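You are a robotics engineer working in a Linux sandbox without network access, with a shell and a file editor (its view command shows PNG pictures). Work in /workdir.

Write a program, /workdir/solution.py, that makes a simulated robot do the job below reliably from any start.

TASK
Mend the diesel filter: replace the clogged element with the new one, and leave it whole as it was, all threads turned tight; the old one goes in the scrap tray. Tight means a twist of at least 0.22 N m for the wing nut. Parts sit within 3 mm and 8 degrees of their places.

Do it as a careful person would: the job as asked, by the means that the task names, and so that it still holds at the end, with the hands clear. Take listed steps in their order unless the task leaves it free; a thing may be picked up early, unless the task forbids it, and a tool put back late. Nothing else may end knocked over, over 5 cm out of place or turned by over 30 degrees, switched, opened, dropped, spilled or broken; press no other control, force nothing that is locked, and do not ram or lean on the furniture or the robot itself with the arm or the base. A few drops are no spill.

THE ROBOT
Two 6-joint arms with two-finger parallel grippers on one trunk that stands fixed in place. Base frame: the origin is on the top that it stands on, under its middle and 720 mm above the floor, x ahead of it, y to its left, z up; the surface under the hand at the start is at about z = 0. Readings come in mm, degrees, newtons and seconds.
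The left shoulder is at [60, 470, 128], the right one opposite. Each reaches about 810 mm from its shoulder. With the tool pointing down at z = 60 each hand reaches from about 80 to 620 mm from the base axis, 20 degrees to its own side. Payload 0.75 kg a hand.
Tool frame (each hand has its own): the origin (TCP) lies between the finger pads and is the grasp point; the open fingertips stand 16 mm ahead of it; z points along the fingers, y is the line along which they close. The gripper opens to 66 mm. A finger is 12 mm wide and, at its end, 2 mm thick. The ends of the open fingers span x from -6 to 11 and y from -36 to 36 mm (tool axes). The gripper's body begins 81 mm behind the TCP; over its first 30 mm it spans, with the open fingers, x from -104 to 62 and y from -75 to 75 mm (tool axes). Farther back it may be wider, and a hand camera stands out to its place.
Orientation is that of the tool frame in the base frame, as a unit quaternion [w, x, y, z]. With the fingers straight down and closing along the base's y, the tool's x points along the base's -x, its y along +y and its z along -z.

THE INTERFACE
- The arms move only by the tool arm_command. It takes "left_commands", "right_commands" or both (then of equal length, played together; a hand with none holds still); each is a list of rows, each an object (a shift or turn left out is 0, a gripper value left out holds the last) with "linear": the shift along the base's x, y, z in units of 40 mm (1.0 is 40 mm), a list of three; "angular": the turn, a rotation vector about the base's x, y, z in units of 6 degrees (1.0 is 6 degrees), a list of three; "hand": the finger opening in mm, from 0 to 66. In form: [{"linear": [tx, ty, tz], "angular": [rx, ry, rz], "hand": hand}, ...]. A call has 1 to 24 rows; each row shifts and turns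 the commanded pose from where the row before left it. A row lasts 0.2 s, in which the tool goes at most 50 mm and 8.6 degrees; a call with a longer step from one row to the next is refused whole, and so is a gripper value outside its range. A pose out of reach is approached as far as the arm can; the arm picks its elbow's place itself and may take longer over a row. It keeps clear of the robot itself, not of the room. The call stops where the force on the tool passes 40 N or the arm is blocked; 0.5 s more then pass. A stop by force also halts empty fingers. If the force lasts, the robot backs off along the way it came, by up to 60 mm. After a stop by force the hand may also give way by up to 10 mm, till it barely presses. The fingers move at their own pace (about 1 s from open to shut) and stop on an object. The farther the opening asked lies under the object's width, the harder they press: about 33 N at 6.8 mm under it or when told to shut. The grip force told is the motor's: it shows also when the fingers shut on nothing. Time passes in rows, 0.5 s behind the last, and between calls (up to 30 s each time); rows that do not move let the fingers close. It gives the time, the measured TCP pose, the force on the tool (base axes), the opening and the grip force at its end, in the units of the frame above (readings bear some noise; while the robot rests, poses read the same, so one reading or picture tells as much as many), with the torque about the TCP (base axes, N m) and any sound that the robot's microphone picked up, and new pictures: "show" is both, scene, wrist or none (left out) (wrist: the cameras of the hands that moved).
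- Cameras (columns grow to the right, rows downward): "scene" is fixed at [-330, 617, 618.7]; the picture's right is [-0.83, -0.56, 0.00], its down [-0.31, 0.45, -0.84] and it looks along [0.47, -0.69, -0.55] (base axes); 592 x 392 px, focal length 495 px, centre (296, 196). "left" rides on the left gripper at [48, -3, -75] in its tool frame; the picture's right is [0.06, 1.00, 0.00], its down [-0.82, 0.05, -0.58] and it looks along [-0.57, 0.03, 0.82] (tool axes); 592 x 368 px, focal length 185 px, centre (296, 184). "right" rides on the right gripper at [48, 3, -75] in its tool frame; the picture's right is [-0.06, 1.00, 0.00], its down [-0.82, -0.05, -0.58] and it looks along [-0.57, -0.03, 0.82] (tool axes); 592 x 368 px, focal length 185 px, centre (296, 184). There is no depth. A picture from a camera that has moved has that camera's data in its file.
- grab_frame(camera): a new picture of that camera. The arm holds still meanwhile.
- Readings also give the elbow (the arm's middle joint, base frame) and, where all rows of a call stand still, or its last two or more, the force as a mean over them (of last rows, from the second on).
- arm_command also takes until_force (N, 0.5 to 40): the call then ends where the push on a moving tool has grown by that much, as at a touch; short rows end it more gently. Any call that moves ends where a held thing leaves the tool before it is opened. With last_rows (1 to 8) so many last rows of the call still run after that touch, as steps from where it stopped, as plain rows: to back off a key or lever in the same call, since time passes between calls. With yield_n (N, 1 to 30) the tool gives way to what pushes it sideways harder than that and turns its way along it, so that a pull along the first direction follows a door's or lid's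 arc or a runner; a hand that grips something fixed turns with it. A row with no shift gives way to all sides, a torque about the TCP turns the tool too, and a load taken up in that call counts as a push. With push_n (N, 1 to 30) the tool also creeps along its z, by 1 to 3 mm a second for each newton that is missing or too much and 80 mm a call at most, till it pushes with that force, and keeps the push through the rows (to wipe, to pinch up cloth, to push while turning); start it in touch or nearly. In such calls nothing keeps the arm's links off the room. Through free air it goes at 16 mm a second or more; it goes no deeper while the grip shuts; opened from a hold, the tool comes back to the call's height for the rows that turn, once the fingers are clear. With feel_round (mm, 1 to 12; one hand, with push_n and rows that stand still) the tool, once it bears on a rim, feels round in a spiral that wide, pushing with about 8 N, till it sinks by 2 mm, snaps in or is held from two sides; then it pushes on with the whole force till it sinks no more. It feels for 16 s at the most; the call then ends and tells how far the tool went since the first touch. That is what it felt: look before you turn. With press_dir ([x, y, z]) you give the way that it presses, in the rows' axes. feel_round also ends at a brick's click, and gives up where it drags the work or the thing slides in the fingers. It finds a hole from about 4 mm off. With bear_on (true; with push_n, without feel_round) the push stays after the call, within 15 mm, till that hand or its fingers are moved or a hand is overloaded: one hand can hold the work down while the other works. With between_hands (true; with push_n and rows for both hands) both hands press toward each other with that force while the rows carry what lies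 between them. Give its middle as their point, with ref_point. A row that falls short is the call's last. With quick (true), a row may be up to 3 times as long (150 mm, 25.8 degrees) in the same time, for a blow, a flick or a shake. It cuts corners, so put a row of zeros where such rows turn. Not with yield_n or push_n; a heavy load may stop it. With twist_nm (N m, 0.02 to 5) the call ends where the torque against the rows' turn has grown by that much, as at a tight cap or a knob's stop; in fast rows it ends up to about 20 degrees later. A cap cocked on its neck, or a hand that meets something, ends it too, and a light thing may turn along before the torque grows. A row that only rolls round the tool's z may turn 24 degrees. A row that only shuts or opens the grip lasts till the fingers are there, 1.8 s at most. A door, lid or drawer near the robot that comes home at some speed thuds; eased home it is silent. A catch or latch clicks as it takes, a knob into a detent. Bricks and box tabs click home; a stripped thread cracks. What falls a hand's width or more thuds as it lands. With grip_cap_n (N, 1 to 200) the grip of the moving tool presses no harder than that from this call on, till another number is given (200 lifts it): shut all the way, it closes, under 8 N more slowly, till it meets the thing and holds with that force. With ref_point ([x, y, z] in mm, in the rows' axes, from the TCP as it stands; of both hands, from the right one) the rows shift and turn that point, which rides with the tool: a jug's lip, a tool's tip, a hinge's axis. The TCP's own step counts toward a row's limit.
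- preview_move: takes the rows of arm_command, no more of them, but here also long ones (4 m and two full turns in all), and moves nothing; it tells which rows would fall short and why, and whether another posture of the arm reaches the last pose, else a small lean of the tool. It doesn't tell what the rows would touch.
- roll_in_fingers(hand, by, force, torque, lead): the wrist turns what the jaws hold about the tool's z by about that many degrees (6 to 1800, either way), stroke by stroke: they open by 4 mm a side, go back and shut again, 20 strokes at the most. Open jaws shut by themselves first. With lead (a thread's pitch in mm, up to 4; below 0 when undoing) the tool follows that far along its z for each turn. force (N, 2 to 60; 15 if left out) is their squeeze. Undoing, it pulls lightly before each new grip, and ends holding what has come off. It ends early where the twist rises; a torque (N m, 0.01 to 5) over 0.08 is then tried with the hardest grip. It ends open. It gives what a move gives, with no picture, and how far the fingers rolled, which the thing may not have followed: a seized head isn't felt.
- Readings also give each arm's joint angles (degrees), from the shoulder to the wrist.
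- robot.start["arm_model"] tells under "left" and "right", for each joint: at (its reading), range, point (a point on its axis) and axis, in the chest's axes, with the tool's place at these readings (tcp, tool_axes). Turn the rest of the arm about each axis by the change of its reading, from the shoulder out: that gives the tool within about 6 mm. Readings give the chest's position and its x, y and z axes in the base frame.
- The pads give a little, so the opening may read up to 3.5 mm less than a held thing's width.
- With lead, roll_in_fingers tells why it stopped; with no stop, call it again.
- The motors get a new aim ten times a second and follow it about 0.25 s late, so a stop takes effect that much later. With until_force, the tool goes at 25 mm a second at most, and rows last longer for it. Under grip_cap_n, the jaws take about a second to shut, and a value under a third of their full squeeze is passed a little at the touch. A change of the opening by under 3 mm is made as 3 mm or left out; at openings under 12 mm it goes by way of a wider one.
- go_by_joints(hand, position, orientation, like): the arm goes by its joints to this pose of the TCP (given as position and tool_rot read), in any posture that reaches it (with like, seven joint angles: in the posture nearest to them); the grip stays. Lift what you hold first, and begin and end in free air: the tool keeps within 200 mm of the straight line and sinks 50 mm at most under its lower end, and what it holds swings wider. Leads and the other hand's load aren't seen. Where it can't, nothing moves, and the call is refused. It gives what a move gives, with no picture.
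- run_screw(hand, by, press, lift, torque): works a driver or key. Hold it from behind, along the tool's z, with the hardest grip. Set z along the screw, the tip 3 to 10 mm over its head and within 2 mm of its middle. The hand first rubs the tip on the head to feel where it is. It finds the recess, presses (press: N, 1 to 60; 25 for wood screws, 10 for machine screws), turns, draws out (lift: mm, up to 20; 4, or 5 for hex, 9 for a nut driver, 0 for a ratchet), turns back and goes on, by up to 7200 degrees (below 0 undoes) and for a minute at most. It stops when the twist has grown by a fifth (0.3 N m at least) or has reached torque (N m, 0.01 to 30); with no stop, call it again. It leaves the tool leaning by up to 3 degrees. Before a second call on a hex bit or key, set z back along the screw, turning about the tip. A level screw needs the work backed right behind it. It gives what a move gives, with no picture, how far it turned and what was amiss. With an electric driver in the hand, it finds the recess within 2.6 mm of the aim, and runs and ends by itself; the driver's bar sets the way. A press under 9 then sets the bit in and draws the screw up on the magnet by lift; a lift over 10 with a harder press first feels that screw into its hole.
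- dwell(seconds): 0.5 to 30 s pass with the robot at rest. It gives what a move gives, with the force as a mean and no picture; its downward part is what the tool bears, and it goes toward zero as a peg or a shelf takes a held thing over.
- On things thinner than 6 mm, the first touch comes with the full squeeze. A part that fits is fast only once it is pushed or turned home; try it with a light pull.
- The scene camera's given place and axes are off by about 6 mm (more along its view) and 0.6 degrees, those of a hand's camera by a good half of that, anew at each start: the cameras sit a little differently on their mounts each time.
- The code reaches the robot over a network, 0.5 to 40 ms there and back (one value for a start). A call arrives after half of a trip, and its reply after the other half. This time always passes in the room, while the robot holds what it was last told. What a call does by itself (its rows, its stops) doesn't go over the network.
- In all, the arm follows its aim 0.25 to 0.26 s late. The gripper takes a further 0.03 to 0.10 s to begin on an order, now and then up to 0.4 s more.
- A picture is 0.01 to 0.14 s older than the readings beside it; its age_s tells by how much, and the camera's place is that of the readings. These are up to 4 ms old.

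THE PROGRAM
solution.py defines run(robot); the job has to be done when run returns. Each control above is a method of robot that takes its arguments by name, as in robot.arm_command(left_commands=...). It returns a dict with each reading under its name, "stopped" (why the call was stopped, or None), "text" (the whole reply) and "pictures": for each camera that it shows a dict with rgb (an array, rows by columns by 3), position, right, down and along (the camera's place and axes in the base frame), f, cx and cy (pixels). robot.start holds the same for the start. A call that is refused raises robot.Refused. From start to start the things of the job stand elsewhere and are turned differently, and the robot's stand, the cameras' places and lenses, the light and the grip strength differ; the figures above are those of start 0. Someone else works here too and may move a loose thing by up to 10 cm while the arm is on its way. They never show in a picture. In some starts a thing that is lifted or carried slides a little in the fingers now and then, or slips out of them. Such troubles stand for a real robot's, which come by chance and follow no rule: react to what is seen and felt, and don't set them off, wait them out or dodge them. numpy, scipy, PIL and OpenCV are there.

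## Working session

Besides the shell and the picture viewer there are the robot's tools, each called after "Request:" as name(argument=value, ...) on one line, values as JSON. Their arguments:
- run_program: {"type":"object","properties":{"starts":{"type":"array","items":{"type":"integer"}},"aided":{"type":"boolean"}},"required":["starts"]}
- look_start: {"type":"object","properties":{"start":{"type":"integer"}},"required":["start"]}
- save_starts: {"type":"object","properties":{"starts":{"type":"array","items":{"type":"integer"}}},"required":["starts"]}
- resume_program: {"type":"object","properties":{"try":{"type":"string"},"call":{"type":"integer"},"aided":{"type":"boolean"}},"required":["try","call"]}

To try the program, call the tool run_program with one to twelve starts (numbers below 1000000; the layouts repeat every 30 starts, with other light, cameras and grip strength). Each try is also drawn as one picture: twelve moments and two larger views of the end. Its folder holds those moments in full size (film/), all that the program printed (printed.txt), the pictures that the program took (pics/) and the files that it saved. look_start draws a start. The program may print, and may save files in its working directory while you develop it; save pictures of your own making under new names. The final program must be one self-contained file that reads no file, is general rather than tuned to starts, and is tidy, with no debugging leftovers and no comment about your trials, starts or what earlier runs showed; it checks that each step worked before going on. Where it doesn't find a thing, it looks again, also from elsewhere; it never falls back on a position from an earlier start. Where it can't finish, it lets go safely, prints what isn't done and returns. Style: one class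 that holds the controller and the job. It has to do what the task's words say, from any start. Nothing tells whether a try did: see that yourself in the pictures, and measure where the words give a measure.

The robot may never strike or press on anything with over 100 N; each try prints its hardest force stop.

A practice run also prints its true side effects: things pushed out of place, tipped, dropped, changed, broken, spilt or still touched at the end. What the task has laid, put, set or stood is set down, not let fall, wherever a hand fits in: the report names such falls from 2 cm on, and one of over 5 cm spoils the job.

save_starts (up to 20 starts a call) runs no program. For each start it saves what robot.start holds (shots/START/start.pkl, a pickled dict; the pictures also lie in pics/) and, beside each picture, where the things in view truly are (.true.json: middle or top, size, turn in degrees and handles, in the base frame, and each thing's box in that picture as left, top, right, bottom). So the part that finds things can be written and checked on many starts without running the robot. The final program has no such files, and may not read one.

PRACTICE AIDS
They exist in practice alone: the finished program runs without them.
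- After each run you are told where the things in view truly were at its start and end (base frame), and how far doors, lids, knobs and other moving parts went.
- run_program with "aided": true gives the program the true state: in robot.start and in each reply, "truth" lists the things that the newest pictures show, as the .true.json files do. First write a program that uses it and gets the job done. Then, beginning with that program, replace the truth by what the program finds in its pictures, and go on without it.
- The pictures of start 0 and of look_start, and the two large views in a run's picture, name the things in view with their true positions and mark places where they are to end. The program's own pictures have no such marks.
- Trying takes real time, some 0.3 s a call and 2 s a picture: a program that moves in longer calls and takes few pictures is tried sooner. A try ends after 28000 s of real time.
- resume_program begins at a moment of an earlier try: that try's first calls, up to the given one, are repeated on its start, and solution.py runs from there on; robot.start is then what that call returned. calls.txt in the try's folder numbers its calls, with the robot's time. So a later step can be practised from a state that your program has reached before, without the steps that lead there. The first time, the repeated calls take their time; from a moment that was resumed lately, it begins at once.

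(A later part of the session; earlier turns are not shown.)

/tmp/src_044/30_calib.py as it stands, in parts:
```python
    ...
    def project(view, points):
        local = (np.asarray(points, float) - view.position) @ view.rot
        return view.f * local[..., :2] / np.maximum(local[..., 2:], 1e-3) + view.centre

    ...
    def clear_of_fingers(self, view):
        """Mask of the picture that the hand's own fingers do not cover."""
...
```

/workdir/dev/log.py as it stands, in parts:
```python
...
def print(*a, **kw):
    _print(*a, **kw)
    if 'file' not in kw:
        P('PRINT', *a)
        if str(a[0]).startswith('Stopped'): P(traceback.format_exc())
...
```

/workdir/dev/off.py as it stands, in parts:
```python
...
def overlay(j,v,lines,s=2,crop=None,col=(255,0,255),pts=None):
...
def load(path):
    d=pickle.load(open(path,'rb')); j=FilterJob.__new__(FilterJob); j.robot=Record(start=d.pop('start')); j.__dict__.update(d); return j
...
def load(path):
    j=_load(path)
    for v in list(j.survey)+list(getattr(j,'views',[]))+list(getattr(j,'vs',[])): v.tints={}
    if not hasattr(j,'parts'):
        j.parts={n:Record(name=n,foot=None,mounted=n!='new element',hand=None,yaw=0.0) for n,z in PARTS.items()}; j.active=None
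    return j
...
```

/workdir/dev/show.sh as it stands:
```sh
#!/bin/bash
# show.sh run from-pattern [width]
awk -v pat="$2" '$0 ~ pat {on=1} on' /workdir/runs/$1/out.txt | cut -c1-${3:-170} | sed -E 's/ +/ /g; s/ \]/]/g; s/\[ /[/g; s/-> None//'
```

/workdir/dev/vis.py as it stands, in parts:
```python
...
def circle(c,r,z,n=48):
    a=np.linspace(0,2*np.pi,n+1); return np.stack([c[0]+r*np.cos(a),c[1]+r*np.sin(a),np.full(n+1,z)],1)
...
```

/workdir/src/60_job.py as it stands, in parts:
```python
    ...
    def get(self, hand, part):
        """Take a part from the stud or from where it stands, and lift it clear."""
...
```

Request:
run_program(starts=[158,140,169,181,182,183,184,185,186,187,188,189], aided=true)

```text
start 158: the program ran to its end; ended at 1786 s after 1255 calls; force stops 0; side effects: none; picture: runs/045_start158/film.png
truly, at the start (base frame, mm): filter head middle [156.0, 9.0, 72.0], turned -68.0 degrees; new element middle [114.0, 279.0, 39.0], turned 32.0 degrees; filter cover middle [156.0, 9.0, 87.0], turned -68.0 degrees; copper washer middle [156.0, 9.0, 135.0], turned -68.0 degrees; wing nut middle [156.0, 9.0, 147.0], turned -68.0 degrees; scrap top [104.0, -199.0, 4.0], turned -117.0 degrees; leaflet middle [391.0, 69.0, 133.0], turned -94.0 degrees; scrap tray middle [104.0, -199.0, 18.0], turned -117.0 degrees; pebble middle [561.0, -297.0, 4.0], turned -13.0 degrees; filter board middle [59.0, 291.0, 11.0], turned -92.0 degrees; pebble middle [600.0, -127.0, 5.0], turned 53.0 degrees; pebble middle [605.0, -66.0, 4.0], turned -71.0 degrees
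truly, at the end (base frame, mm): filter head middle [156.0, 13.0, 72.0], turned -68.0 degrees; filter cover middle [156.0, 13.0, 87.0], turned -160.0 degrees; copper washer middle [155.0, 13.0, 135.0], turned -168.0 degrees; wing nut middle [156.0, 13.0, 147.0], turned -176.0 degrees; clogged element middle [106.0, -197.0, 34.0], turned -21.0 degrees; scrap top [104.0, -199.0, 4.0], turned -117.0 degrees; filter board middle [59.0, 291.0, 11.0], turned -92.0 degrees; scrap tray middle [104.0, -199.0, 18.0], turned -117.0 degrees; leaflet middle [402.0, 68.0, 133.0], turned -96.0 degrees; thick short bolt middle [452.0, 469.0, 11.0], turned 67.0 degrees; thin short bolt middle [478.0, 505.0, 9.0], turned 105.0 degrees; big nut middle [469.0, 521.0, 9.0], turned -70.0 degrees; pebble middle [561.0, -297.0, 4.0], turned -13.0 degrees
truly, parts that move: ball stud turns from 0 (shut) to 22 (open) degrees: -0 at the start, -0 to -0 on the way, -0 at the end
DROP strip(wing nut) [198. 121. 192.]
Trying again: the wing nut has left the fingers.
DROP mount(cover) [ 39. 143. 168.]
Trying again: the cover has left the fingers.
Trying again: the cover has left the fingers.
Trying again: the cover does not stand where it should.
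DROP mount(washer) [155.  12. 180.]
Trying again: the washer has left the fingers.
Trying again: the wing nut has shifted in the fingers.
The filter is mended and the old element is in the scrap tray.

start 140: the simulator could not run this start; take another

start 169: the program ran to its end; ended at 3438 s after 1551 calls; force stops 0; side effects: df spring on the floor; picture: runs/045_start169/film.png
truly, at the start (base frame, mm): filter head middle [138.0, 31.0, 72.0], turned 93.0 degrees; new element middle [75.0, -175.0, 39.0], turned 9.0 degrees; filter cover middle [138.0, 31.0, 87.0], turned 93.0 degrees; copper washer middle [138.0, 31.0, 135.0], turned 93.0 degrees; wing nut middle [138.0, 31.0, 147.0], turned 93.0 degrees; scrap top [118.0, 240.0, 4.0], turned 105.0 degrees; scrap tray middle [118.0, 240.0, 18.0], turned 105.0 degrees
truly, at the end (base frame, mm): filter head middle [138.0, 31.0, 72.0], turned 93.0 degrees; new element middle [75.0, -175.0, 39.0], turned 9.0 degrees; filter cover middle [217.0, 295.0, 47.0], turned 48.0 degrees; copper washer middle [-28.0, 253.0, 2.0], turned 150.0 degrees; wing nut middle [6.0, 157.0, 11.0], turned -98.0 degrees; clogged element middle [138.0, 31.0, 70.0], turned 93.0 degrees; scrap top [117.0, 241.0, 4.0], turned 106.0 degrees; scrap tray middle [117.0, 241.0, 18.0], turned 106.0 degrees; filter board middle [126.0, -173.0, 11.0], turned 85.0 degrees
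truly, parts that move: ball stud turns from 0 (shut) to 22 (open) degrees: -0 at the start, -0 to -0 on the way, -0 at the end
Trying again: the cover has left the fingers.
Trying again: the cover does not stand where it should.
DROP strip(spring) [146.   6. 189.]
Trying again: the spring has left the fingers.
Stopped: the spring does not show. Not done: take off the spring; put the old element in the scrap tray; put on the new element; put on the spring; put on the cover; put on the washer; screw the wing nut tight.

start 181: the simulator could not run this start; take another

start 182: the program ran to its end; ended at 1552 s after 948 calls; force stops 0; side effects: none; picture: runs/045_start182/film.png
truly, at the start (base frame, mm): filter head middle [142.0, -41.0, 72.0], turned -65.0 degrees; new element middle [159.0, 156.0, 39.0], turned 49.0 degrees; filter cover middle [142.0, -41.0, 87.0], turned -65.0 degrees; wing nut middle [142.0, -41.0, 147.0], turned -65.0 degrees; scrap top [77.0, -271.0, 4.0], turned -84.0 degrees; thick short bolt middle [502.0, 419.0, 11.0], turned 67.0 degrees; big nut middle [519.0, 471.0, 9.0], turned -70.0 degrees; thin short bolt middle [528.0, 455.0, 9.0], turned 105.0 degrees; leaflet middle [452.0, -77.0, 133.0], turned -91.0 degrees; ball stud middle [594.0, 462.0, 16.0], turned to -0.0 degrees (shut 0.0, open 22.0); scrap tray middle [77.0, -271.0, 18.0], turned -84.0 degrees; filter board middle [130.0, 217.0, 11.0], turned -94.0 degrees; ball joint middle [630.0, 447.0, 14.0], turned 122.0 degrees
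truly, at the end (base frame, mm): filter head middle [141.0, -47.0, 72.0], turned -64.0 degrees; new element middle [141.0, -48.0, 70.0], turned 40.0 degrees; filter spring middle [143.0, -46.0, 110.0], turned 128.0 degrees; filter cover middle [141.0, -48.0, 87.0], turned -81.0 degrees; copper washer middle [141.0, -48.0, 135.0], turned -95.0 degrees; wing nut middle [141.0, -47.0, 147.0], turned 19.0 degrees; clogged element middle [80.0, -270.0, 34.0], turned -117.0 degrees; scrap top [77.0, -271.0, 4.0], turned -84.0 degrees; filter board middle [130.0, 217.0, 11.0], turned -94.0 degrees; scrap tray middle [77.0, -271.0, 18.0], turned -84.0 degrees; leaflet middle [452.0, -77.0, 133.0], turned -91.0 degrees; thick short bolt middle [502.0, 419.0, 11.0], turned 67.0 degrees; thin short bolt middle [528.0, 455.0, 9.0], turned 105.0 degrees
truly, parts that move: ball stud turns from 0 (shut) to 22 (open) degrees: -0 at the start, -0 to -0 on the way, -0 at the end
DROP strip(washer) [ 229. -248.   27.]
Trying again: the washer has left the fingers.
DROP scrap(old element) [141. -33. 146.]
Trying again: the old element has left the fingers.
DROP mount(cover) [ 195. -249.  238.]
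Trying again: the cover has left the fingers.
The filter is mended and the old element is in the scrap tray.

start 183: the program ran to its end; ended at 1270 s after 940 calls; force stops 0; side effects: none; picture: runs/045_start183/film.png
truly, at the start (base frame, mm): filter head middle [129.0, 31.0, 72.0], turned -101.0 degrees; new element middle [34.0, 212.0, 39.0], turned 145.0 degrees; filter cover middle [129.0, 31.0, 87.0], turned -101.0 degrees; copper washer middle [129.0, 31.0, 135.0], turned -101.0 degrees; wing nut middle [129.0, 31.0, 147.0], turned -101.0 degrees; scrap top [99.0, -169.0, 4.0], turned -80.0 degrees; leaflet middle [395.0, 74.0, 133.0], turned -80.0 degrees; scrap tray middle [99.0, -169.0, 18.0], turned -80.0 degrees; pebble middle [600.0, -127.0, 5.0], turned 53.0 degrees; filter board middle [34.0, 242.0, 11.0], turned -70.0 degrees; thick short bolt middle [452.0, 469.0, 11.0], turned 67.0 degrees
truly, at the end (base frame, mm): filter head middle [129.0, 33.0, 72.0], turned -101.0 degrees; filter cover middle [128.0, 33.0, 87.0], turned -102.0 degrees; copper washer middle [129.0, 33.0, 135.0], turned -104.0 degrees; wing nut middle [129.0, 33.0, 147.0], turned 8.0 degrees; clogged element middle [100.0, -170.0, 34.0], turned -145.0 degrees; scrap top [99.0, -169.0, 4.0], turned -80.0 degrees; scrap tray middle [99.0, -169.0, 18.0], turned -80.0 degrees; filter board middle [34.0, 242.0, 11.0], turned -70.0 degrees; leaflet middle [395.0, 74.0, 133.0], turned -80.0 degrees; thick short bolt middle [452.0, 469.0, 11.0], turned 67.0 degrees; thin short bolt middle [478.0, 505.0, 9.0], turned 105.0 degrees; big nut middle [469.0, 521.0, 9.0], turned -70.0 degrees
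DROP strip(spring) [ 266. -261.  192.]
Trying again: the spring has left the fingers.
DROP mount(new element) [ 34. 213. 116.]
Trying again: the new element has left the fingers.
DROP mount(cover) [ 226. -116.  191.]
Trying again: the cover has left the fingers.
The filter is mended and the old element is in the scrap tray.

start 184: the program ran to its end; ended at 2216 s after 1110 calls; force stops 0; side effects: none; picture: runs/045_start184/film.png
truly, at the start (base frame, mm): filter head middle [175.0, 33.0, 72.0], turned -106.0 degrees; new element middle [119.0, 301.0, 39.0], turned -39.0 degrees; filter cover middle [175.0, 33.0, 87.0], turned -106.0 degrees; wing nut middle [175.0, 33.0, 147.0], turned -106.0 degrees; scrap top [146.0, -172.0, 4.0], turned -62.0 degrees; leaflet middle [453.0, -1.0, 133.0], turned -81.0 degrees; scrap tray middle [146.0, -172.0, 18.0], turned -62.0 degrees; filter board middle [163.0, 244.0, 11.0], turned -83.0 degrees; thick short bolt middle [502.0, 469.0, 11.0], turned 67.0 degrees
truly, at the end (base frame, mm): filter head middle [174.0, 36.0, 72.0], turned -106.0 degrees; filter cover middle [174.0, 36.0, 87.0], turned -106.0 degrees; copper washer middle [174.0, 36.0, 136.0], turned -107.0 degrees; clogged element middle [144.0, -172.0, 34.0], turned -138.0 degrees; scrap top [146.0, -172.0, 4.0], turned -62.0 degrees; filter board middle [163.0, 244.0, 11.0], turned -83.0 degrees; scrap tray middle [146.0, -172.0, 18.0], turned -62.0 degrees; thick short bolt middle [502.0, 469.0, 11.0], turned 67.0 degrees; leaflet middle [453.0, -1.0, 133.0], turned -81.0 degrees
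truly, parts that move: ball stud turns from 0 (shut) to 22 (open) degrees: -0 at the start, -0 to -0 on the way, -0 at the end
DROP strip(cover) [170.  34. 178.]
Trying again: the cover has left the fingers.
DROP mount(new element) [165.  32. 205.]
Trying again: the new element has left the fingers.
DROP fasten(wing nut) [165.  33. 191.]
Trying again: the wing nut has left the fingers.
Stopped: the wing nut does not show. Not done: screw the wing nut tight.

start 185: the program ran to its end; ended at 1696 s after 989 calls; force stops 0; side effects: none; picture: runs/045_start185/film.png
truly, at the start (base frame, mm): filter head middle [160.0, 31.0, 72.0], turned -85.0 degrees; new element middle [74.0, 301.0, 39.0], turned 161.0 degrees; filter cover middle [160.0, 31.0, 87.0], turned -85.0 degrees; copper washer middle [160.0, 31.0, 135.0], turned -85.0 degrees; wing nut middle [160.0, 31.0, 147.0], turned -85.0 degrees; scrap top [86.0, -226.0, 4.0], turned -118.0 degrees; leaflet middle [406.0, 53.0, 133.0], turned -107.0 degrees; scrap tray middle [86.0, -226.0, 18.0], turned -118.0 degrees; pebble middle [561.0, -297.0, 4.0], turned -13.0 degrees; pebble middle [600.0, -127.0, 5.0], turned 53.0 degrees; filter board middle [78.0, 244.0, 11.0], turned -82.0 degrees
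truly, at the end (base frame, mm): filter head middle [158.0, 34.0, 72.0], turned -85.0 degrees; filter cover middle [158.0, 34.0, 87.0], turned -90.0 degrees; copper washer middle [158.0, 34.0, 135.0], turned -146.0 degrees; wing nut middle [158.0, 34.0, 147.0], turned 3.0 degrees; clogged element middle [86.0, -225.0, 34.0], turned -169.0 degrees; scrap top [86.0, -226.0, 4.0], turned -118.0 degrees; scrap tray middle [86.0, -226.0, 18.0], turned -118.0 degrees; filter board middle [78.0, 244.0, 11.0], turned -82.0 degrees; thick short bolt middle [452.0, 469.0, 11.0], turned 67.0 degrees; leaflet middle [406.0, 53.0, 133.0], turned -107.0 degrees; thin short bolt middle [478.0, 505.0, 9.0], turned 105.0 degrees; big nut middle [469.0, 521.0, 9.0], turned -70.0 degrees; pebble middle [561.0, -297.0, 4.0], turned -13.0 degrees
truly, parts that move: ball stud turns from 0 (shut) to 22 (open) degrees: -0 at the start, -0 to -0 on the way, -0 at the end
DROP strip(washer) [214. 174. 188.]
Trying again: the washer has left the fingers.
DROP strip(spring) [162.  34. 127.]
Trying again: the new element has swung in the fingers.
Trying again: the new element has swung in the fingers.
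Trying again: the cover has left the fingers.
DROP mount(washer) [ 89. 126.  28.]
Trying again: the washer has left the fingers.
The filter is mended and the old element is in the scrap tray.

start 186: the simulator could not run this start; take another

start 187: the program ran to its end; ended at 1598 s after 979 calls; force stops 0; side effects: none; picture: runs/045_start187/film.png
truly, at the start (base frame, mm): filter head middle [172.0, 12.0, 72.0], turned -107.0 degrees; new element middle [55.0, 292.0, 39.0], turned 161.0 degrees; filter cover middle [172.0, 12.0, 87.0], turned -107.0 degrees; copper washer middle [172.0, 12.0, 135.0], turned -107.0 degrees; wing nut middle [172.0, 12.0, 147.0], turned -107.0 degrees; scrap top [102.0, -222.0, 4.0], turned -89.0 degrees; leaflet middle [376.0, 77.0, 133.0], turned -86.0 degrees; scrap tray middle [102.0, -222.0, 18.0], turned -89.0 degrees; filter board middle [87.0, 282.0, 11.0], turned -91.0 degrees; pebble middle [600.0, -127.0, 5.0], turned 53.0 degrees; tile chip middle [597.0, -330.0, 4.0], turned 42.0 degrees
truly, at the end (base frame, mm): filter head middle [171.0, 14.0, 72.0], turned -108.0 degrees; filter cover middle [171.0, 14.0, 87.0], turned -108.0 degrees; copper washer middle [171.0, 14.0, 135.0], turned -107.0 degrees; wing nut middle [171.0, 14.0, 147.0], turned 4.0 degrees; clogged element middle [100.0, -219.0, 34.0], turned -160.0 degrees; scrap top [102.0, -222.0, 4.0], turned -89.0 degrees; filter board middle [87.0, 282.0, 11.0], turned -91.0 degrees; scrap tray middle [102.0, -222.0, 18.0], turned -89.0 degrees; leaflet middle [376.0, 77.0, 133.0], turned -86.0 degrees; thick short bolt middle [452.0, 469.0, 11.0], turned 67.0 degrees; thin short bolt middle [478.0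, 505.0, 9.0], turned 105.0 degrees; big nut middle [469.0, 521.0, 9.0], turned -70.0 degrees
DROP strip(cover) [173.  12. 238.]
Trying again: the cover has left the fingers.
DROP scrap(old element) [171.  19. 142.]
Trying again: the old element has left the fingers.
Trying again: the fingers did not shut on the spring.
DROP mount(washer) [ 226. -142.  112.]
Trying again: the washer has left the fingers.
The filter is mended and the old element is in the scrap tray.

start 188: the program ran to its end; ended at 1994 s after 1103 calls; force stops 0; side effects: none; picture: runs/045_start188/film.png
truly, at the start (base frame, mm): filter head middle [156.0, 9.0, 72.0], turned -68.0 degrees; new element middle [114.0, 279.0, 39.0], turned 32.0 degrees; filter cover middle [156.0, 9.0, 87.0], turned -68.0 degrees; wing nut middle [156.0, 9.0, 147.0], turned -68.0 degrees; scrap top [104.0, -199.0, 4.0], turned -117.0 degrees; leaflet middle [391.0, 69.0, 133.0], turned -94.0 degrees; scrap tray middle [104.0, -199.0, 18.0], turned -117.0 degrees; pebble middle [600.0, -127.0, 5.0], turned 53.0 degrees; filter board middle [59.0, 291.0, 11.0], turned -92.0 degrees
truly, at the end (base frame, mm): filter head middle [154.0, 9.0, 72.0], turned -66.0 degrees; filter cover middle [153.0, 9.0, 87.0], turned -69.0 degrees; copper washer middle [154.0, 10.0, 135.0], turned -57.0 degrees; wing nut middle [154.0, 9.0, 147.0], turned 2.0 degrees; clogged element middle [106.0, -198.0, 34.0], turned -16.0 degrees; scrap top [104.0, -199.0, 4.0], turned -117.0 degrees; filter board middle [59.0, 291.0, 11.0], turned -92.0 degrees; scrap tray middle [104.0, -199.0, 18.0], turned -117.0 degrees; leaflet middle [391.0, 69.0, 133.0], turned -94.0 degrees; thick short bolt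 middle [452.0, 469.0, 11.0], turned 67.0 degrees; thin short bolt middle [478.0, 505.0, 9.0], turned 105.0 degrees
truly, parts that move: ball stud turns from 0 (shut) to 22 (open) degrees: -0 at the start, -0 to -0 on the way, -0 at the end
DROP strip(spring) [ 243. -208.  156.]
Trying again: the spring has left the fingers.
DROP scrap(old element) [162.  14. 130.]
Trying again: the old element has left the fingers.
DROP mount(spring) [ 235. -190.  192.]
Trying again: the spring has left the fingers.
Trying again: the fingers did not shut on the spring.
The filter is mended and the old element is in the scrap tray.

start 189: the program ran to its end; ended at 1723 s after 1057 calls; force stops 0; side effects: none; picture: runs/045_start189/film.png
truly, at the start (base frame, mm): filter head middle [153.0, -38.0, 72.0], turned -100.0 degrees; new element middle [123.0, 205.0, 39.0], turned -105.0 degrees; filter cover middle [153.0, -38.0, 87.0], turned -100.0 degrees; wing nut middle [153.0, -38.0, 147.0], turned -100.0 degrees; scrap top [146.0, -255.0, 4.0], turned -126.0 degrees; thick short bolt middle [502.0, 419.0, 11.0], turned 67.0 degrees; scrap tray middle [146.0, -255.0, 18.0], turned -126.0 degrees; big nut middle [519.0, 471.0, 9.0], turned -70.0 degrees; thin short bolt middle [528.0, 455.0, 9.0], turned 105.0 degrees; ball stud middle [594.0, 462.0, 16.0], turned to -0.0 degrees (shut 0.0, open 22.0); ball joint middle [630.0, 447.0, 14.0], turned 122.0 degrees
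truly, at the end (base frame, mm): filter head middle [153.0, -40.0, 72.0], turned -100.0 degrees; filter cover middle [152.0, -40.0, 87.0], turned -100.0 degrees; wing nut middle [153.0, -40.0, 147.0], turned 17.0 degrees; clogged element middle [146.0, -255.0, 34.0], turned -53.0 degrees; scrap top [146.0, -255.0, 4.0], turned -126.0 degrees; scrap tray middle [146.0, -255.0, 18.0], turned -126.0 degrees; filter board middle [140.0, 162.0, 11.0], turned -80.0 degrees; leaflet middle [422.0, -37.0, 133.0], turned -108.0 degrees
truly, parts that move: ball stud turns from 0 (shut) to 22 (open) degrees: -0 at the start, -0 to -0 on the way, -0 at the end
DROP strip(wing nut) [  96. -110.  194.]
Trying again: the wing nut has left the fingers.
DROP scrap(old element) [150. -36. 164.]
Trying again: the old element has left the fingers.
Trying again: the new element does not go over the stud.
DROP mount(washer) [  71. -144.  192.]
Trying again: the washer has left the fingers.
The filter is mended and the old element is in the scrap tray.
```

```bash
cd /workdir; for s in 140 181 186; do echo == $s; ls -la runs/045_start$s 2>/dev/null | head; tail -n 4 runs/045_start$s/out.txt 2>/dev/null| cut -c1-200; done; df -h /workdir /tmp | cat; free -m; du -sh runs
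```

```text
== 140
total 168
drwxr-xr-x   4 agent agent   4096 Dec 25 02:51 .
drwxr-xr-x 135 agent agent   4096 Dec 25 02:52 ..
drwxr-xr-x   2 agent agent  20480 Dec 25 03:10 .link
-rw-r--r--   1 agent agent  22636 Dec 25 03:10 out.txt
drwxr-xr-x   2 agent agent   4096 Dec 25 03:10 pics
-rw-r--r--   1 agent agent     81 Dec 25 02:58 printed.txt
-rw-r--r--   1 agent agent 104663 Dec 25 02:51 solution.py
      shut_on (left, new element) -> None | n1 at [131.61 177.64  57.54] F [1.3, -1.7, 4.9] w 41.7 g 33
  > find_tip (left, R) [call 402, 584 s]
    HELD new element thought 168.3 true 168.0 tilt 0
    view 50 call 406 tcp [164.72 -22.65 216.79] | head [167, -20, 72] y-98 t0; new [167, -21, 198] y24 t0; spring [314, -335, 10] y-72 t0; cover [264, 134, 47] y-79 t0; nut [240, -177, 11] y-79 t0; cl
== 181
total 180
drwxr-xr-x   4 agent agent   4096 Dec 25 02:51 .
drwxr-xr-x 135 agent agent   4096 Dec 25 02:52 ..
drwxr-xr-x   2 agent agent  24576 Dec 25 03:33 .link
-rw-r--r--   1 agent agent  24694 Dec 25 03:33 out.txt
drwxr-xr-x   2 agent agent   4096 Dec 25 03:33 pics
-rw-r--r--   1 agent agent    316 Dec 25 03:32 printed.txt
-rw-r--r--   1 agent agent 104663 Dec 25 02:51 solution.py
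    > look_round (right, [267.5  -48.94]) [call 435, 638 s]
      view 55 call 442 tcp [272.76 -53.64 189.55] | head [221, -48, 72] y-93 t0; new [86, 207, 39] y1 t0; spring [334, -360, 8] y74 t90; cover [65, -123, 47] y-94 t0; washer [245, -339, 2] y-47 t0; nu
      view 56 call 447 tcp [271.29 -40.93 189.54] | head [221, -48, 72] y-93 t0; new [86, 207, 39] y1 t0; cover [65, -123, 47] y-94 t0; washer [245, -339, 2] y-47 t0; nut [245, -245, 11] y-127 t0; clo
      view 57 call 452 tcp [260.28 -47.68 189.29] | head [221, -48, 72] y-93 t0; new [86, 207, 39] y1 t0; cover [65, -123, 47] y-94 t0; washer [245, -339, 2] y-47 t0; nut [245, -245, 11] y-127 t0; clo
== 186
total 180
drwxr-xr-x   4 agent agent   4096 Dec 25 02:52 .
drwxr-xr-x 135 agent agent   4096 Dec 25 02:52 ..
drwxr-xr-x   2 agent agent  24576 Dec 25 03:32 .link
-rw-r--r--   1 agent agent  24814 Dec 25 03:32 out.txt
drwxr-xr-x   2 agent agent   4096 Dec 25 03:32 pics
-rw-r--r--   1 agent agent     57 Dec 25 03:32 printed.txt
-rw-r--r--   1 agent agent 104663 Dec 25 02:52 solution.py
    > look_round (left, [211.89  95.82]) [call 425, 603 s]
      view 50 call 431 tcp [204.    95.38 190.43] | head [152, -22, 72] y115 t0; new [152, -21, 70] y76 t0; spring [252, 145, 10] y128 t0; cover [-9, 205, 47] y105 t0; washer [73, 135, 2] y-126 t0; nu
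      view 51 call 436 tcp [215.13  88.96 190.93] | head [152, -22, 72] y115 t0; new [152, -21, 70] y76 t0; spring [252, 145, 10] y128 t0; cover [-9, 205, 47] y105 t0; washer [73, 135, 2] y-126 t0; nu
      view 52 call 441 tcp [217.44 102.31 189.36] | head [152, -22, 72] y115 t0; new [152, -21, 70] y76 t0; spring [252, 145, 10] y128 t0; cover [-9, 205, 47] y105 t0; washer [73, 135, 2] y-126 t0; nu
Filesystem      Size  Used Avail Use% Mounted on
/dev/vda        252G   11G   72G  13% /
/dev/vda        252G   11G   72G  13% /
               total        used        free      shared  buff/cache   available
Mem:            3987         420        3430          13         407        3566
Swap:              0           0           0
8.4G	runs
```

```bash
cd /workdir; dev/show.sh 045_start184 'DROP fasten' 260 | sed -E 's/head \[[^;]*;//; s/new \[[^;]*;//; s/clo \[[^;]*;//; s/cover \[[^;]*;//' | grep -v "^ *pose 0\|RSS" | head -40
```

```text
DROP fasten(wing nut) [164.7, 32.9, 191.2]
PRINT Trying again: the wing nut has left the fingers.
> recover (wing nut) [call 649, 1004 s]
 > inspect (left, wing nut) [call 650, 1006 s]
 view 67 call 654 tcp [168.56 39.11 189.99] |    washer [174, 36, 136] y-107 t0; nut [38, 32, 11] y-34 t0; clo [144, -172, 34] y-138 t0
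 fit_stud ([168.78 37.36]) -> ([168.48 37.3], 0.93) 
 > look_round (left, [168.48 37.3]) [call 654, 1014 s]
 view 68 call 659 tcp [164.79 66.92 189.03] |    washer [174, 36, 136] y-107 t0; nut [38, 32, 11] y-34 t0; clo [144, -172, 34] y-138 t0
 view 69 call 664 tcp [170.78 29.68 189.42] |    washer [174, 36, 136] y-107 t0; nut [38, 32, 11] y-34 t0; clo [144, -172, 34] y-138 t0
 view 70 call 669 tcp [174.72 42.96 190.48] |    washer [174, 36, 136] y-107 t0; nut [38, 32, 11] y-34 t0
 inspect -> False 
 > search (wing nut) [call 669, 1039 s]
 > look_round (left, [168.57 36.26]) [call 669, 1039 s]
 view 71 call 675 tcp [165.56 66.52 189.93] |    washer [174, 36, 136] y-107 t0; nut [38, 32, 11] y-34 t0; clo [144, -172, 34] y-138 t0
 view 72 call 680 tcp [170.6 28.48 191.23] |    washer [174, 36, 136] y-107 t0; nut [38, 32, 11] y-34 t0; clo [144, -172, 34] y-138 t0
 view 73 call 685 tcp [175.14 40.93 189.66] |    washer [174, 36, 136] y-107 t0; nut [38, 32, 11] y-34 t0
 guesses 
 > look_round (left, [190 0]) [call 685, 1069 s]
 view 74 call 691 tcp [185.66 46.01 190.24] |    washer [174, 36, 136] y-107 t0; nut [38, 32, 11] y-34 t0; clo [144, -172, 34] y-138 t0
 view 75 call 696 tcp [193.21 -8.5 192.95] |    washer [174, 36, 136] y-107 t0; nut [38, 32, 11] y-34 t0; clo [144, -172, 34] y-138 t0
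 view 76 call 701 tcp [196.49 4.43 189.46] |    washer [174, 36, 136] y-107 t0; nut [38, 32, 11] y-34 t0
 guesses 1.04 [45. -102.] L0 up
 > look_round (right, [44.6 -101.6], 66) [call 701, 1128 s]
 view 77 call 708 tcp [52.12 -103.14 70.12] |    washer [174, 36, 136] y-107 t0; nut [38, 32, 11] y-34 t0; clo [144, -172, 34] y-138 t0
 view 78 call 714 tcp [77.13 -124.62 70.06] |    washer [174, 36, 136] y-107 t0; nut [38, 32, 11] y-34 t0; clo [144, -172, 34] y-138 t0
 view 79 call 720 tcp [35.66 -103.78 69.19] |    washer [174, 36, 136] y-107 t0; nut [38, 32, 11] y-34 t0; clo [144, -172, 34] y-138 t0
 > look_round (left, [190 165]) [call 720, 1188 s]
 view 80 call 729 tcp [181.63 163.79 189.7] |    washer [174, 36, 136] y-107 t0; nut [38, 32, 11] y-34 t0; clo [144, -172, 34] y-138 t0
 view 81 call 734 tcp [192.52 158.11 190.04] |    washer [174, 36, 136] y-107 t0; nut [38, 32, 11] y-34 t0; clo [144, -172, 34] y-138 t0
 view 82 call 739 tcp [195.27 170.99 189.96] |    nut [38, 32, 11] y-34 t0; clo [144, -172, 34] y-138 t0
 guesses 0.91 [275. 307.] L0 up; 0.71 [182. 94.] L9 lies; 0.71 [182. 92.] L9 lies
 > look_round (left, [274.8 306.9], 66) [call 739, 1239 s]
 view 83 call 745 tcp [268.21 302.81 70.06] |    nut [38, 32, 11] y-34 t0; clo [144, -172, 34] y-138 t0
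 view 84 call 751 tcp [281.29 302.01 82.08] |    nut [38, 32, 11] y-34 t0; clo [144, -172, 34] y-138 t0
 view 85 call 757 tcp [276.88 314.88 70.] |    nut [38, 32, 11] y-34 t0; clo [144, -172, 34] y-138 t0
 > look_round (left, [182.2 93.6], 75) [call 757, 1305 s]
 view 86 call 764 tcp [173.68 94.05 165.26] |    washer [174, 36, 136] y-107 t0; nut [38, 32, 11] y-34 t0; clo [144, -172, 34] y-138 t0
 view 87 call 770 tcp [184.23 86.16 165.41] |    washer [174, 36, 136] y-107 t0; nut [38, 32, 11] y-34 t0; clo [144, -172, 34] y-138 t0
 view 88 call 776 tcp [188.04 99.32 116.84] |    washer [174, 36, 136] y-107 t0; nut [38, 32, 11] y-34 t0; clo [144, -172, 34] y-138 t0
 > look_round (left, [40 0]) [call 776, 1354 s]
```

```bash
cd /workdir; dmesg 2>/dev/null | tail -5; cat > /tmp/a.py <<'E'
import glob,pickle,sys,re,numpy as np
exec(open('/workdir/dev/off.py').read())
n=0; seen=set()
for d in sorted(glob.glob('/workdir/runs/0[34]*_start*')):
    if int(d.split('/')[-1][:3])<34 or not os.path.exists(d+'/state.pkl'): continue
    try: s=pickle.load(open(d+'/state.pkl','rb'))
    except Exception as e: continue
    tr=s.get('trace') or []
    n+=1; seen.add(d.split('start')[1])
    for i,t in enumerate(tr):
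        if t.get('stopped'):
            h='left' if 'left' in ' '.join(t['stack'][1:]) else 'right'
            print(d.split('/')[-1],t['n'],t['stack'][-3:],[round(a) for a in t[h+'_position']],str(t['stopped'])[:60])
print(n,len(seen))
E
python3 /tmp/a.py | cut -c1-260 | sed -E "s/\[[-0-9. ]+\], [-0-9.]+\)//" 
```

```text
036_start10 189 ['strip(wing nut)', 'set_down(right, [ 248. -204.    0.], R)'] [248, -206, 46] stopped in row 8 (right hand): the held thing left the tool;
038_start56 561 ['mount(washer)', 'find_tip(right, R)'] [234, -28, 190] stopped in row 8 (right hand): the held thing left the tool;
039_start29 165 [] [110, -265, 146] stopped in row 5 (right hand): the held thing left the tool;
040_start46 458 [] [239, -344, 295] stopped in row 15 (left hand): the held thing left the tool;
040_start61 543 [] [438, -359, 164] stopped in row 4 (right hand): the force on the tool passed 
040_start72 286 ['strip(spring)', 'set_down(right, [ 260. -120.    0.], R)'] [266, -125, 111] stopped in row 5 (right hand): the held thing left the tool;
040_start72 575 [] [134, -156, 119] stopped in row 12 (right hand): the held thing left the tool
041_start102 644 ['recover(spring)', 'rescue(spring)', 'grasp(left, spring, R)'] [176, 198, 83] stopped in row 10 (left hand): the force on the tool passed 
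041_start102 746 ['mount(spring)', 'fetch(left, spring)', 'grasp(left, spring, R)'] [110, 180, 54] stopped in row 5 (left hand): the force on the tool passed i
041_start102 808 ['recover(spring)', 'rescue(spring)', 'grasp(left, spring, R)'] [110, 178, 54] stopped in row 5 (left hand): the force on the tool passed i
041_start102 870 ['recover(spring)', 'rescue(spring)', 'grasp(left, spring, R)'] [110, 177, 54] stopped in row 5 (left hand): the force on the tool passed i
041_start102 897 ['recover(spring)', 'search(spring)', 'look_round(left, '] [-49, 267, 83] stopped in row 6 (left hand): the force on the tool passed i
041_start102 943 ['recover(spring)', 'search(spring)', 'look_round(left, '] [-13, 264, 101] stopped in row 7 (left hand): the force on the tool passed i
041_start102 990 ['recover(spring)', 'search(spring)', 'look_round(left, '] [3, 249, 102] stopped in row 6 (left hand): the force on the tool passed i
041_start102 1018 ['recover(spring)', 'search(spring)', 'look_round(left, '] [-33, 238, 103] stopped in row 7 (left hand): the force on the tool passed i
041_start102 1045 ['recover(spring)', 'search(spring)', 'look_round(left, '] [-32, 240, 102] stopped in row 7 (left hand): the force on the tool passed i
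041_start102 1072 ['recover(spring)', 'search(spring)', 'look_round(left, '] [-33, 240, 102] stopped in row 6 (left hand): the force on the tool passed i
041_start102 1099 ['recover(spring)', 'search(spring)', 'look_round(left, '] [-32, 239, 102] stopped in row 6 (left hand): the force on the tool passed i
041_start102 1126 ['recover(spring)', 'search(spring)', 'look_round(left, '] [-34, 238, 103] stopped in row 6 (left hand): the force on the tool passed i
041_start93 979 ['mount(washer)'] [239, -337, 296] stopped in row 7 (left hand): the held thing left the tool; 
042_start19 485 ['mount(cover)'] [229, -339, 293] stopped in row 9 (left hand): the held thing left the tool; 
042_start72 574 ['mount(washer)', 'find_tip(right, R)'] [157, -32, 191] stopped in row 15 (right hand): the held thing left the tool
043_start134 622 ['mount(washer)', 'find_tip(right, R)'] [200, -3, 169] stopped in row 2 (right hand): the held thing left the tool;
043_start46 642 ['mount(spring)'] [238, -344, 293] stopped in row 13 (left hand): the held thing left the tool;
044_start140 685 ['recover(cover)', 'rescue(cover)'] [215, -266, 145] stopped in row 16 (right hand): the held thing left the tool
044_start140 878 ['recover(cover)', 'rescue(cover)'] [217, -268, 125] stopped in row 14 (right hand): the held thing left the tool
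044_start142 325 ['strip(spring)', 'set_down(right, '] [122, -113, 65] stopped in row 8 (right hand): the held thing left the tool;
044_start158 277 ['strip(cover)'] [234, -337, 300] stopped in row 11 (left hand): the held thing left the tool;
045_start158 561 ['mount(cover)'] [241, -345, 296] stopped in row 17 (left hand): the held thing left the tool;
045_start169 240 ['strip(cover)', 'set_down(left, '] [173, 138, 234] stopped in row 7 (left hand): the held thing left the tool; 
045_start182 411 ['scrap(old element)'] [141, -33, 184] stopped in row 5 (right hand): the held thing left the tool;
045_start185 575 ['mount(cover)'] [236, -338, 296] stopped in row 11 (left hand): the held thing left the tool;
045_start187 350 ['scrap(old element)'] [171, 19, 182] stopped in row 6 (right hand): the held thing left the tool;
045_start188 368 ['scrap(old element)'] [162, 13, 180] stopped in row 8 (right hand): the held thing left the tool;
57 39
```

```bash
cd /workdir; f() { grep -n -B$3 -A$4 "$2" runs/$1/out.txt | cut -c1-250 | sed -E 's/ +/ /g; s/ \]/]/g; s/\[ /[/g; s/-> None//; s/^[0-9]+-//' | grep -v "^ *pose 0\|RSS"; }; f 045_start158 "wing nut has shifted" 14 14 | sed -E 's/\| head.*(nut \[[^;]*).*/\1/'; echo; f 045_start189 "does not go over the stud" 22 3| sed -E 's/\| (head[^;]*;).*(new \[[^;]*).*/\1 \2/'
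```

```text
 > find_tip (left, R) [call 994, 1499 s]
 HELD wing nut thought 166.7 true 171.0 tilt 0
 view 107 call 999 tcp [156.64 17.53 188.8] nut [156, 15, 182] y-12 t0
 fit_held (view, wing nut) -> ([-2. -0.01 21.62], [0.02 0. -1.], 0.83) 
 fit_stud ([157.25 15.49]) -> ([156.92 13.49], 0.70) 
 poise (left, [156.56 11.49 169.62], R)  | n2 at [156.29 11.55 168.71] F [2.7, -5.9, 2.8] w 41.7 g 23 miss [-0.27 0.06 -0.9]
 sink (left, 158.61, 1.00) -> True | n10 at [155.27 10.71 160.5] F [0.9, -4.0, 8.3] w 41.7 g 22
 nut_is_free (left) -> True | n4 at [153.9 10.86 164.33] F [0.2, -0.3, -2.0] w 41.4 g 22
 > find_tip (left, R) [call 1016, 1522 s]
 HELD wing nut thought 167.0 true 172.0 tilt 1
 view 108 call 1022 tcp [157.53 14.01 188.61] nut [157, 11, 183] y-12 t1
 fit_held (view, wing nut) -> ([-2.41 0.09 21.43], [-0. 0. -1.], 0.79) 
 fit_stud ([156.92 13.49]) -> ([156.7 13.42], 0.80) 
 poise (left, [156.37 11.01 169.42], R)  | n4 at [156.58 10.72 169.92] F [0.5, -3.9, 1.8] w 41.4 g 22 miss [0.21 -0.28 0.5]
540:PRINT Trying again: the wing nut has shifted in the fingers.
> recover (wing nut) [call 1039, 1546 s]
 > empty_hand (left) [call 1039, 1546 s]
 parking_spot (left, wing nut, 0.08, False) -> (68.85, [200. 180. 0.], -64.25) | n0 at [156.36 10.13 157.03] F [-0.4, -2.3, 5.9] w 40.3 g 25
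 > set_down (left, [200. 180. 0.], -64.25) [call 1039, 1546 s]
 HELD wing nut thought 167.9 true 175.0 tilt 3
 view 109 call 1044 tcp [201.36 180.25 189.29] nut [201, 178, 187] y-156 t3
 fit_held (view, wing nut) -> ([-2.98 0.73 20.56], [0. 0. -1.], 0.62) 
 sink (left, 26.56) -> False | n2 at [197.84 182.94 25.87] F [0.6, -0.1, 2.2] w 40.0 g 25
 sink (left, 6.56) -> True | n11 at [197.64 182.88 15.54] F [-1.1, 3.2, 12.7] w 40.0 g 25
 let_go (left)  | n2 at [200.59 183.81 16.06] F [2.5, -2.5, 1.4] w 57.7 g 0
 view 110 call 1064 tcp [199.43 180.52 75.38] nut [199, 180, 11] y-156 t0
 pose 1.50 [198.2 183.2] L0 axis [0. 0. 1.]
 fit_part (wing nut, [198.16 183.25 0.]) -> [198.03 182.92 -0.] 

 > fetch (left, new element) [call 444, 658 s]
 plan_grip (left, new element) -> (R, 100.00) | n0 at [233.31 336.98 297.86] F [0.0, 0.6, 0.0] w 66.1 g 0
 view 52 call 450 tcp [124.69 202.76 191.21] head [153, -38, 72] y-100 t0; new [123, 205, 39] y-105 t0
 view 53 call 453 tcp [126.75 204.18 124.02] head [153, -38, 72] y-100 t0; new [123, 205, 39] y-105 t0
 pose 2.02 [125.5 204.] L9 axis [0. 0. 1.]
 fit_part (new element, [125.5 204. 9.]) -> [125.14 204.02 9.] 
 > grasp (left, new element, R) [call 453, 674 s]
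 poise (left, [124.91 204.97 91.], R)  | n2 at [124.72 204.87 91.75] F [0.4, -1.2, 2.7] w 61.9 g 0 miss [-0.19 -0.1 0.75]
 sink (left, 59.93) -> False | n3 at [125.31 204.75 59.86] F [-0.6, -0.7, 3.2] w 61.9 g 0
 shut_on (left, new element)  | n1 at [125.71 205.04 58.65] F [0.0, -0.5, 7.0] w 41.7 g 24
 > find_tip (left, R) [call 460, 691 s]
 HELD new element thought 167.4 true 167.0 tilt 0
 view 54 call 464 tcp [152.15 -38.86 217.06] head [153, -38, 72] y-100 t0; new [152, -40, 197] y-109 t0
 spot_slide (view, new element) -> (0, [-2.4 0. 3.]) 
 fit_held (view, new element) -> ([5.19 -0.52 49.98], [-0.14 0. -0.99], 0.69) 
 fit_stud ([152.6 -39.27]) -> ([153.06 -38.98], 1.00) 
 poise (left, [153.25 -37.07 198.22], R)  | n8 at [153.77 -37.42 197.55] F [2.7, -11.5, 2.6] w 41.7 g 23 miss [0.53 -0.35 -0.67]
 sink (left, 187.22, 1.00) -> True | n5 at [154.7 -35.72 199.2] F [0.6, -3.0, -0.4] w 41.7 g 24
 HELD new element thought 148.8 true 149.0 tilt 1
 view 55 call 479 tcp [154.69 -35.72 199.01] head [153, -38, 72] y-100 t0; new [155, -37, 180] y-110 t1
 spot_slide (view, new element) -> (0, [-0.8 0. 1.]) 
 fit_held (view, new element) -> ([5.63 -0.53 49.33], [-0.14 0. -0.99], 0.78) 
291:PRINT Trying again: the new element does not go over the stud.
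> recover (new element) [call 479, 875 s]
 > empty_hand (left) [call 479, 875 s]
 parking_spot (left, new element, 8.10, False) -> (136.44, [284. 276. 0.], -40.87) | n0 at [154.69 -35.72 199.01] F [0.7, -1.9, 0.1] w 41.7 g 24
```

```bash
cd /workdir; f() { grep -n -B$3 -A$4 "$2" runs/$1/out.txt | cut -c1-300 | sed -E 's/ +/ /g; s/ \]/]/g; s/\[ /[/g; s/-> None//; s/^[0-9]+-//' | grep -v "^ *pose 0\|RSS"; }; f 045_start187 "did not shut on the spring" 12 12 | sed -E 's/\| head.*(spring \[[^;]*).*/\1/'; echo; f 045_start188 "did not shut on the spring" 22 12| sed -E 's/\| head.*(spring \[[^;]*).*/\1/'
```

```text
 fit_stud ([169.08 11.]) -> ([168.89 11.19], 0.95) 
 inspect -> True 
> mount (spring) [call 472, 650 s]
 > fetch (right, spring) [call 472, 650 s]
 plan_grip (right, spring) -> (R, 14.75) | n0 at [235.31 -335.47 296.54] F [0.4, -0.9, -0.5] w 62.2 g 0
 view 52 call 478 tcp [225.06 -226.81 188.53] spring [227, -227, 10] y-169 t0
 view 53 call 481 tcp [225.66 -227.77 73.29] spring [227, -227, 10] y-169 t0
 pose 1.92 [225.6 -226.7] L0 axis [0. 0. 1.]
 fit_part (spring, [225.58 -226.65 -0.]) -> [225.46 -227.15 -0.] 
 > grasp (right, spring, R) [call 481, 663 s]
 poise (right, [225.46 -227.15 41.], R)  | n6 at [225.42 -226.81 40.52] F [0.4, 1.4, 2.4] w 34.3 g 0 miss [-0.03 0.34 -0.48]
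 sink (right, 21.00) -> False | n2 at [225.75 -226.95 21.] F [-0.6, 0.3, 2.7] w 34.3 g 0
300:PRINT Trying again: the fingers did not shut on the spring.
> recover (spring) [call 490, 676 s]
 > search (spring) [call 491, 678 s]
 > look_round (right, [225.46 -227.15]) [call 491, 678 s]
 view 54 call 497 tcp [230.51 -233.32 190.52] spring [300, -273, 10] y-166 t0
 view 55 call 502 tcp [229.83 -219.42 190.43] spring [300, -273, 10] y-166 t0
 view 56 call 507 tcp [217.8 -224.94 190.32] spring [300, -273, 10] y-166 t0
 guesses 1.64 [137. -94.] L9 up; 1.64 [297. -274.] L0 up; 1.60 [296. -274.] L0 up; 1.43 [62. -215.] L4 up; 1.37 [77. -352.] L0 up
 > look_round (right, [137.16 -93.65], 73) [call 507, 704 s]
 view 57 call 513 tcp [144.36 -96.67 92.31] spring [300, -273, 10] y-166 t0
 view 58 call 519 tcp [137.56 -86.89 91.62] spring [300, -273, 10] y-166 t0
 view 59 call 525 tcp [128.9 -94.38 93.9] spring [300, -273, 10] y-166 t0

 view 77 call 621 tcp [313.2 -150.17 176.89] spring [230, -207, 10] y-115 t0
 view 78 call 627 tcp [294. -157.82 190.02] spring [230, -207, 10] y-115 t0
 view 79 call 632 tcp [313.85 -130.59 177.2] spring [230, -207, 10] y-115 t0
 > look_round (left, [27.8 56.4], 64) [call 632, 1254 s]
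 view 80 call 640 tcp [64.14 103.19 69.49] spring [230, -207, 10] y-115 t0
 view 81 call 646 tcp [85.25 116.09 94.69] spring [230, -207, 10] y-115 t0
 view 82 call 652 tcp [64.33 92.86 71.17] spring [230, -207, 10] y-115 t0
 > look_round (left, [126.4 66.2], 73) [call 652, 1303 s]
 view 83 call 659 tcp [120.52 67.08 105.51] spring [230, -207, 10] y-115 t0
 view 84 call 665 tcp [126.62 60.02 92.59] spring [230, -207, 10] y-115 t0
 view 85 call 671 tcp [133.36 70.41 142.14] spring [230, -207, 10] y-115 t0
 pose 1.29 [128.8 62.6] L13 axis [0.91 0.41 0.]
 handy (spring) -> False 
 > rescue (spring) [call 671, 1350 s]
 plan_rescue (spring) -> (719.80, right, R, [186.63 -35.77 8.], [-0.95 -0.31 -0.]) 
 > grasp (right, spring, R) [call 675, 1364 s]
 poise (right, [169.12 -41.46 104.], R)  | n10 at [169.13 -40.01 104.29] F [-0.6, 1.9, 1.5] w 34.1 g 0 miss [0.01 1.45 0.29]
 sink (right, 20.68) -> True | n4 at [171.72 -40.88 69.54] F [-3.4, -8.8, 11.1] w 32.2 g 0
 sink (right, 9.68) -> True | n3 at [172.21 -41.22 67.63] F [-2.6, -9.4, 12.8] w 31.9 g 0
360:PRINT Trying again: the fingers did not shut on the spring.
> recover (spring) [call 694, 1392 s]
 > search (spring) [call 695, 1394 s]
 > look_round (right, [186.63 -35.77]) [call 695, 1394 s]
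 view 86 call 701 tcp [192.69 -41.38 189.56] spring [230, -207, 10] y-115 t0
 view 87 call 706 tcp [188.76 -28.97 189.45] | head [155, 7, 72] y-66 t0; new [155, 8, 70] y33 t0; cover [249, 322, 47] y-87 t0; washer [92, 142, 2] y86 t0; nut [213, 153, 11] y-77 t0
 view 88 call 711 tcp [179.52 -53.83 188.09] spring [230, -207, 10] y-115 t0
 guesses 1.62 [231. -203.] L0 up; 1.26 [21. -66.] L0 up; 1.24 [120. 45.] L0 up; 1.22 [51. 48.] L0 up; 1.18 [187. 129.] L0 lies
 > look_round (right, [231.13 -202.87], 64) [call 711, 1421 s]
 view 89 call 718 tcp [237.66 -207.83 69.86] spring [230, -207, 10] y-115 t0
 view 90 call 724 tcp [234.95 -197.25 68.84] spring [230, -207, 10] y-115 t0
 view 91 call 730 tcp [223.38 -201.32 70.21] spring [230, -207, 10] y-115 t0
```

```bash
cd /workdir; cat > /tmp/a.py <<'E'
exec(open('/workdir/dev/off.py').read())
j=load('/workdir/runs/045_start184/state.pkl'); j.tried=[]
ims=[]
c=np.array([30,25,20.])
for k in range(67,100):
    v=j.views[k]; d=np.linalg.norm(v.position-c); u=j.project(v,c)
    if d<235 and 20<u[0]<570 and 20<u[1]<310 and j.clear_of_fingers(v)[int(u[1]),int(u[0])]:
        ims.append(overlay(j,v,[circle(np.array([0,0,0.]),50)] if 0 else [np.array([[50*np.cos(a),50*np.sin(a),0] for a in np.linspace(0,6.3,60)])],s=2,crop=(c,90))); print(k,v.tcp,d)
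ims=ims[:6]
while len(ims)%3: ims.append(0*ims[0])
cv2.imwrite('/tmp/m.png',np.vstack([np.hstack(ims[i:i+3]) for i in range(0,len(ims),3)])[...,::-1])
E
python3 /tmp/a.py
```

```text
79 [  35.66 -103.78   69.19] 171.82228731773642
93 [161.42 -23.45  94.51] 212.45995856279478
96 [167.4  -12.48  93.77] 210.80327074589985
```

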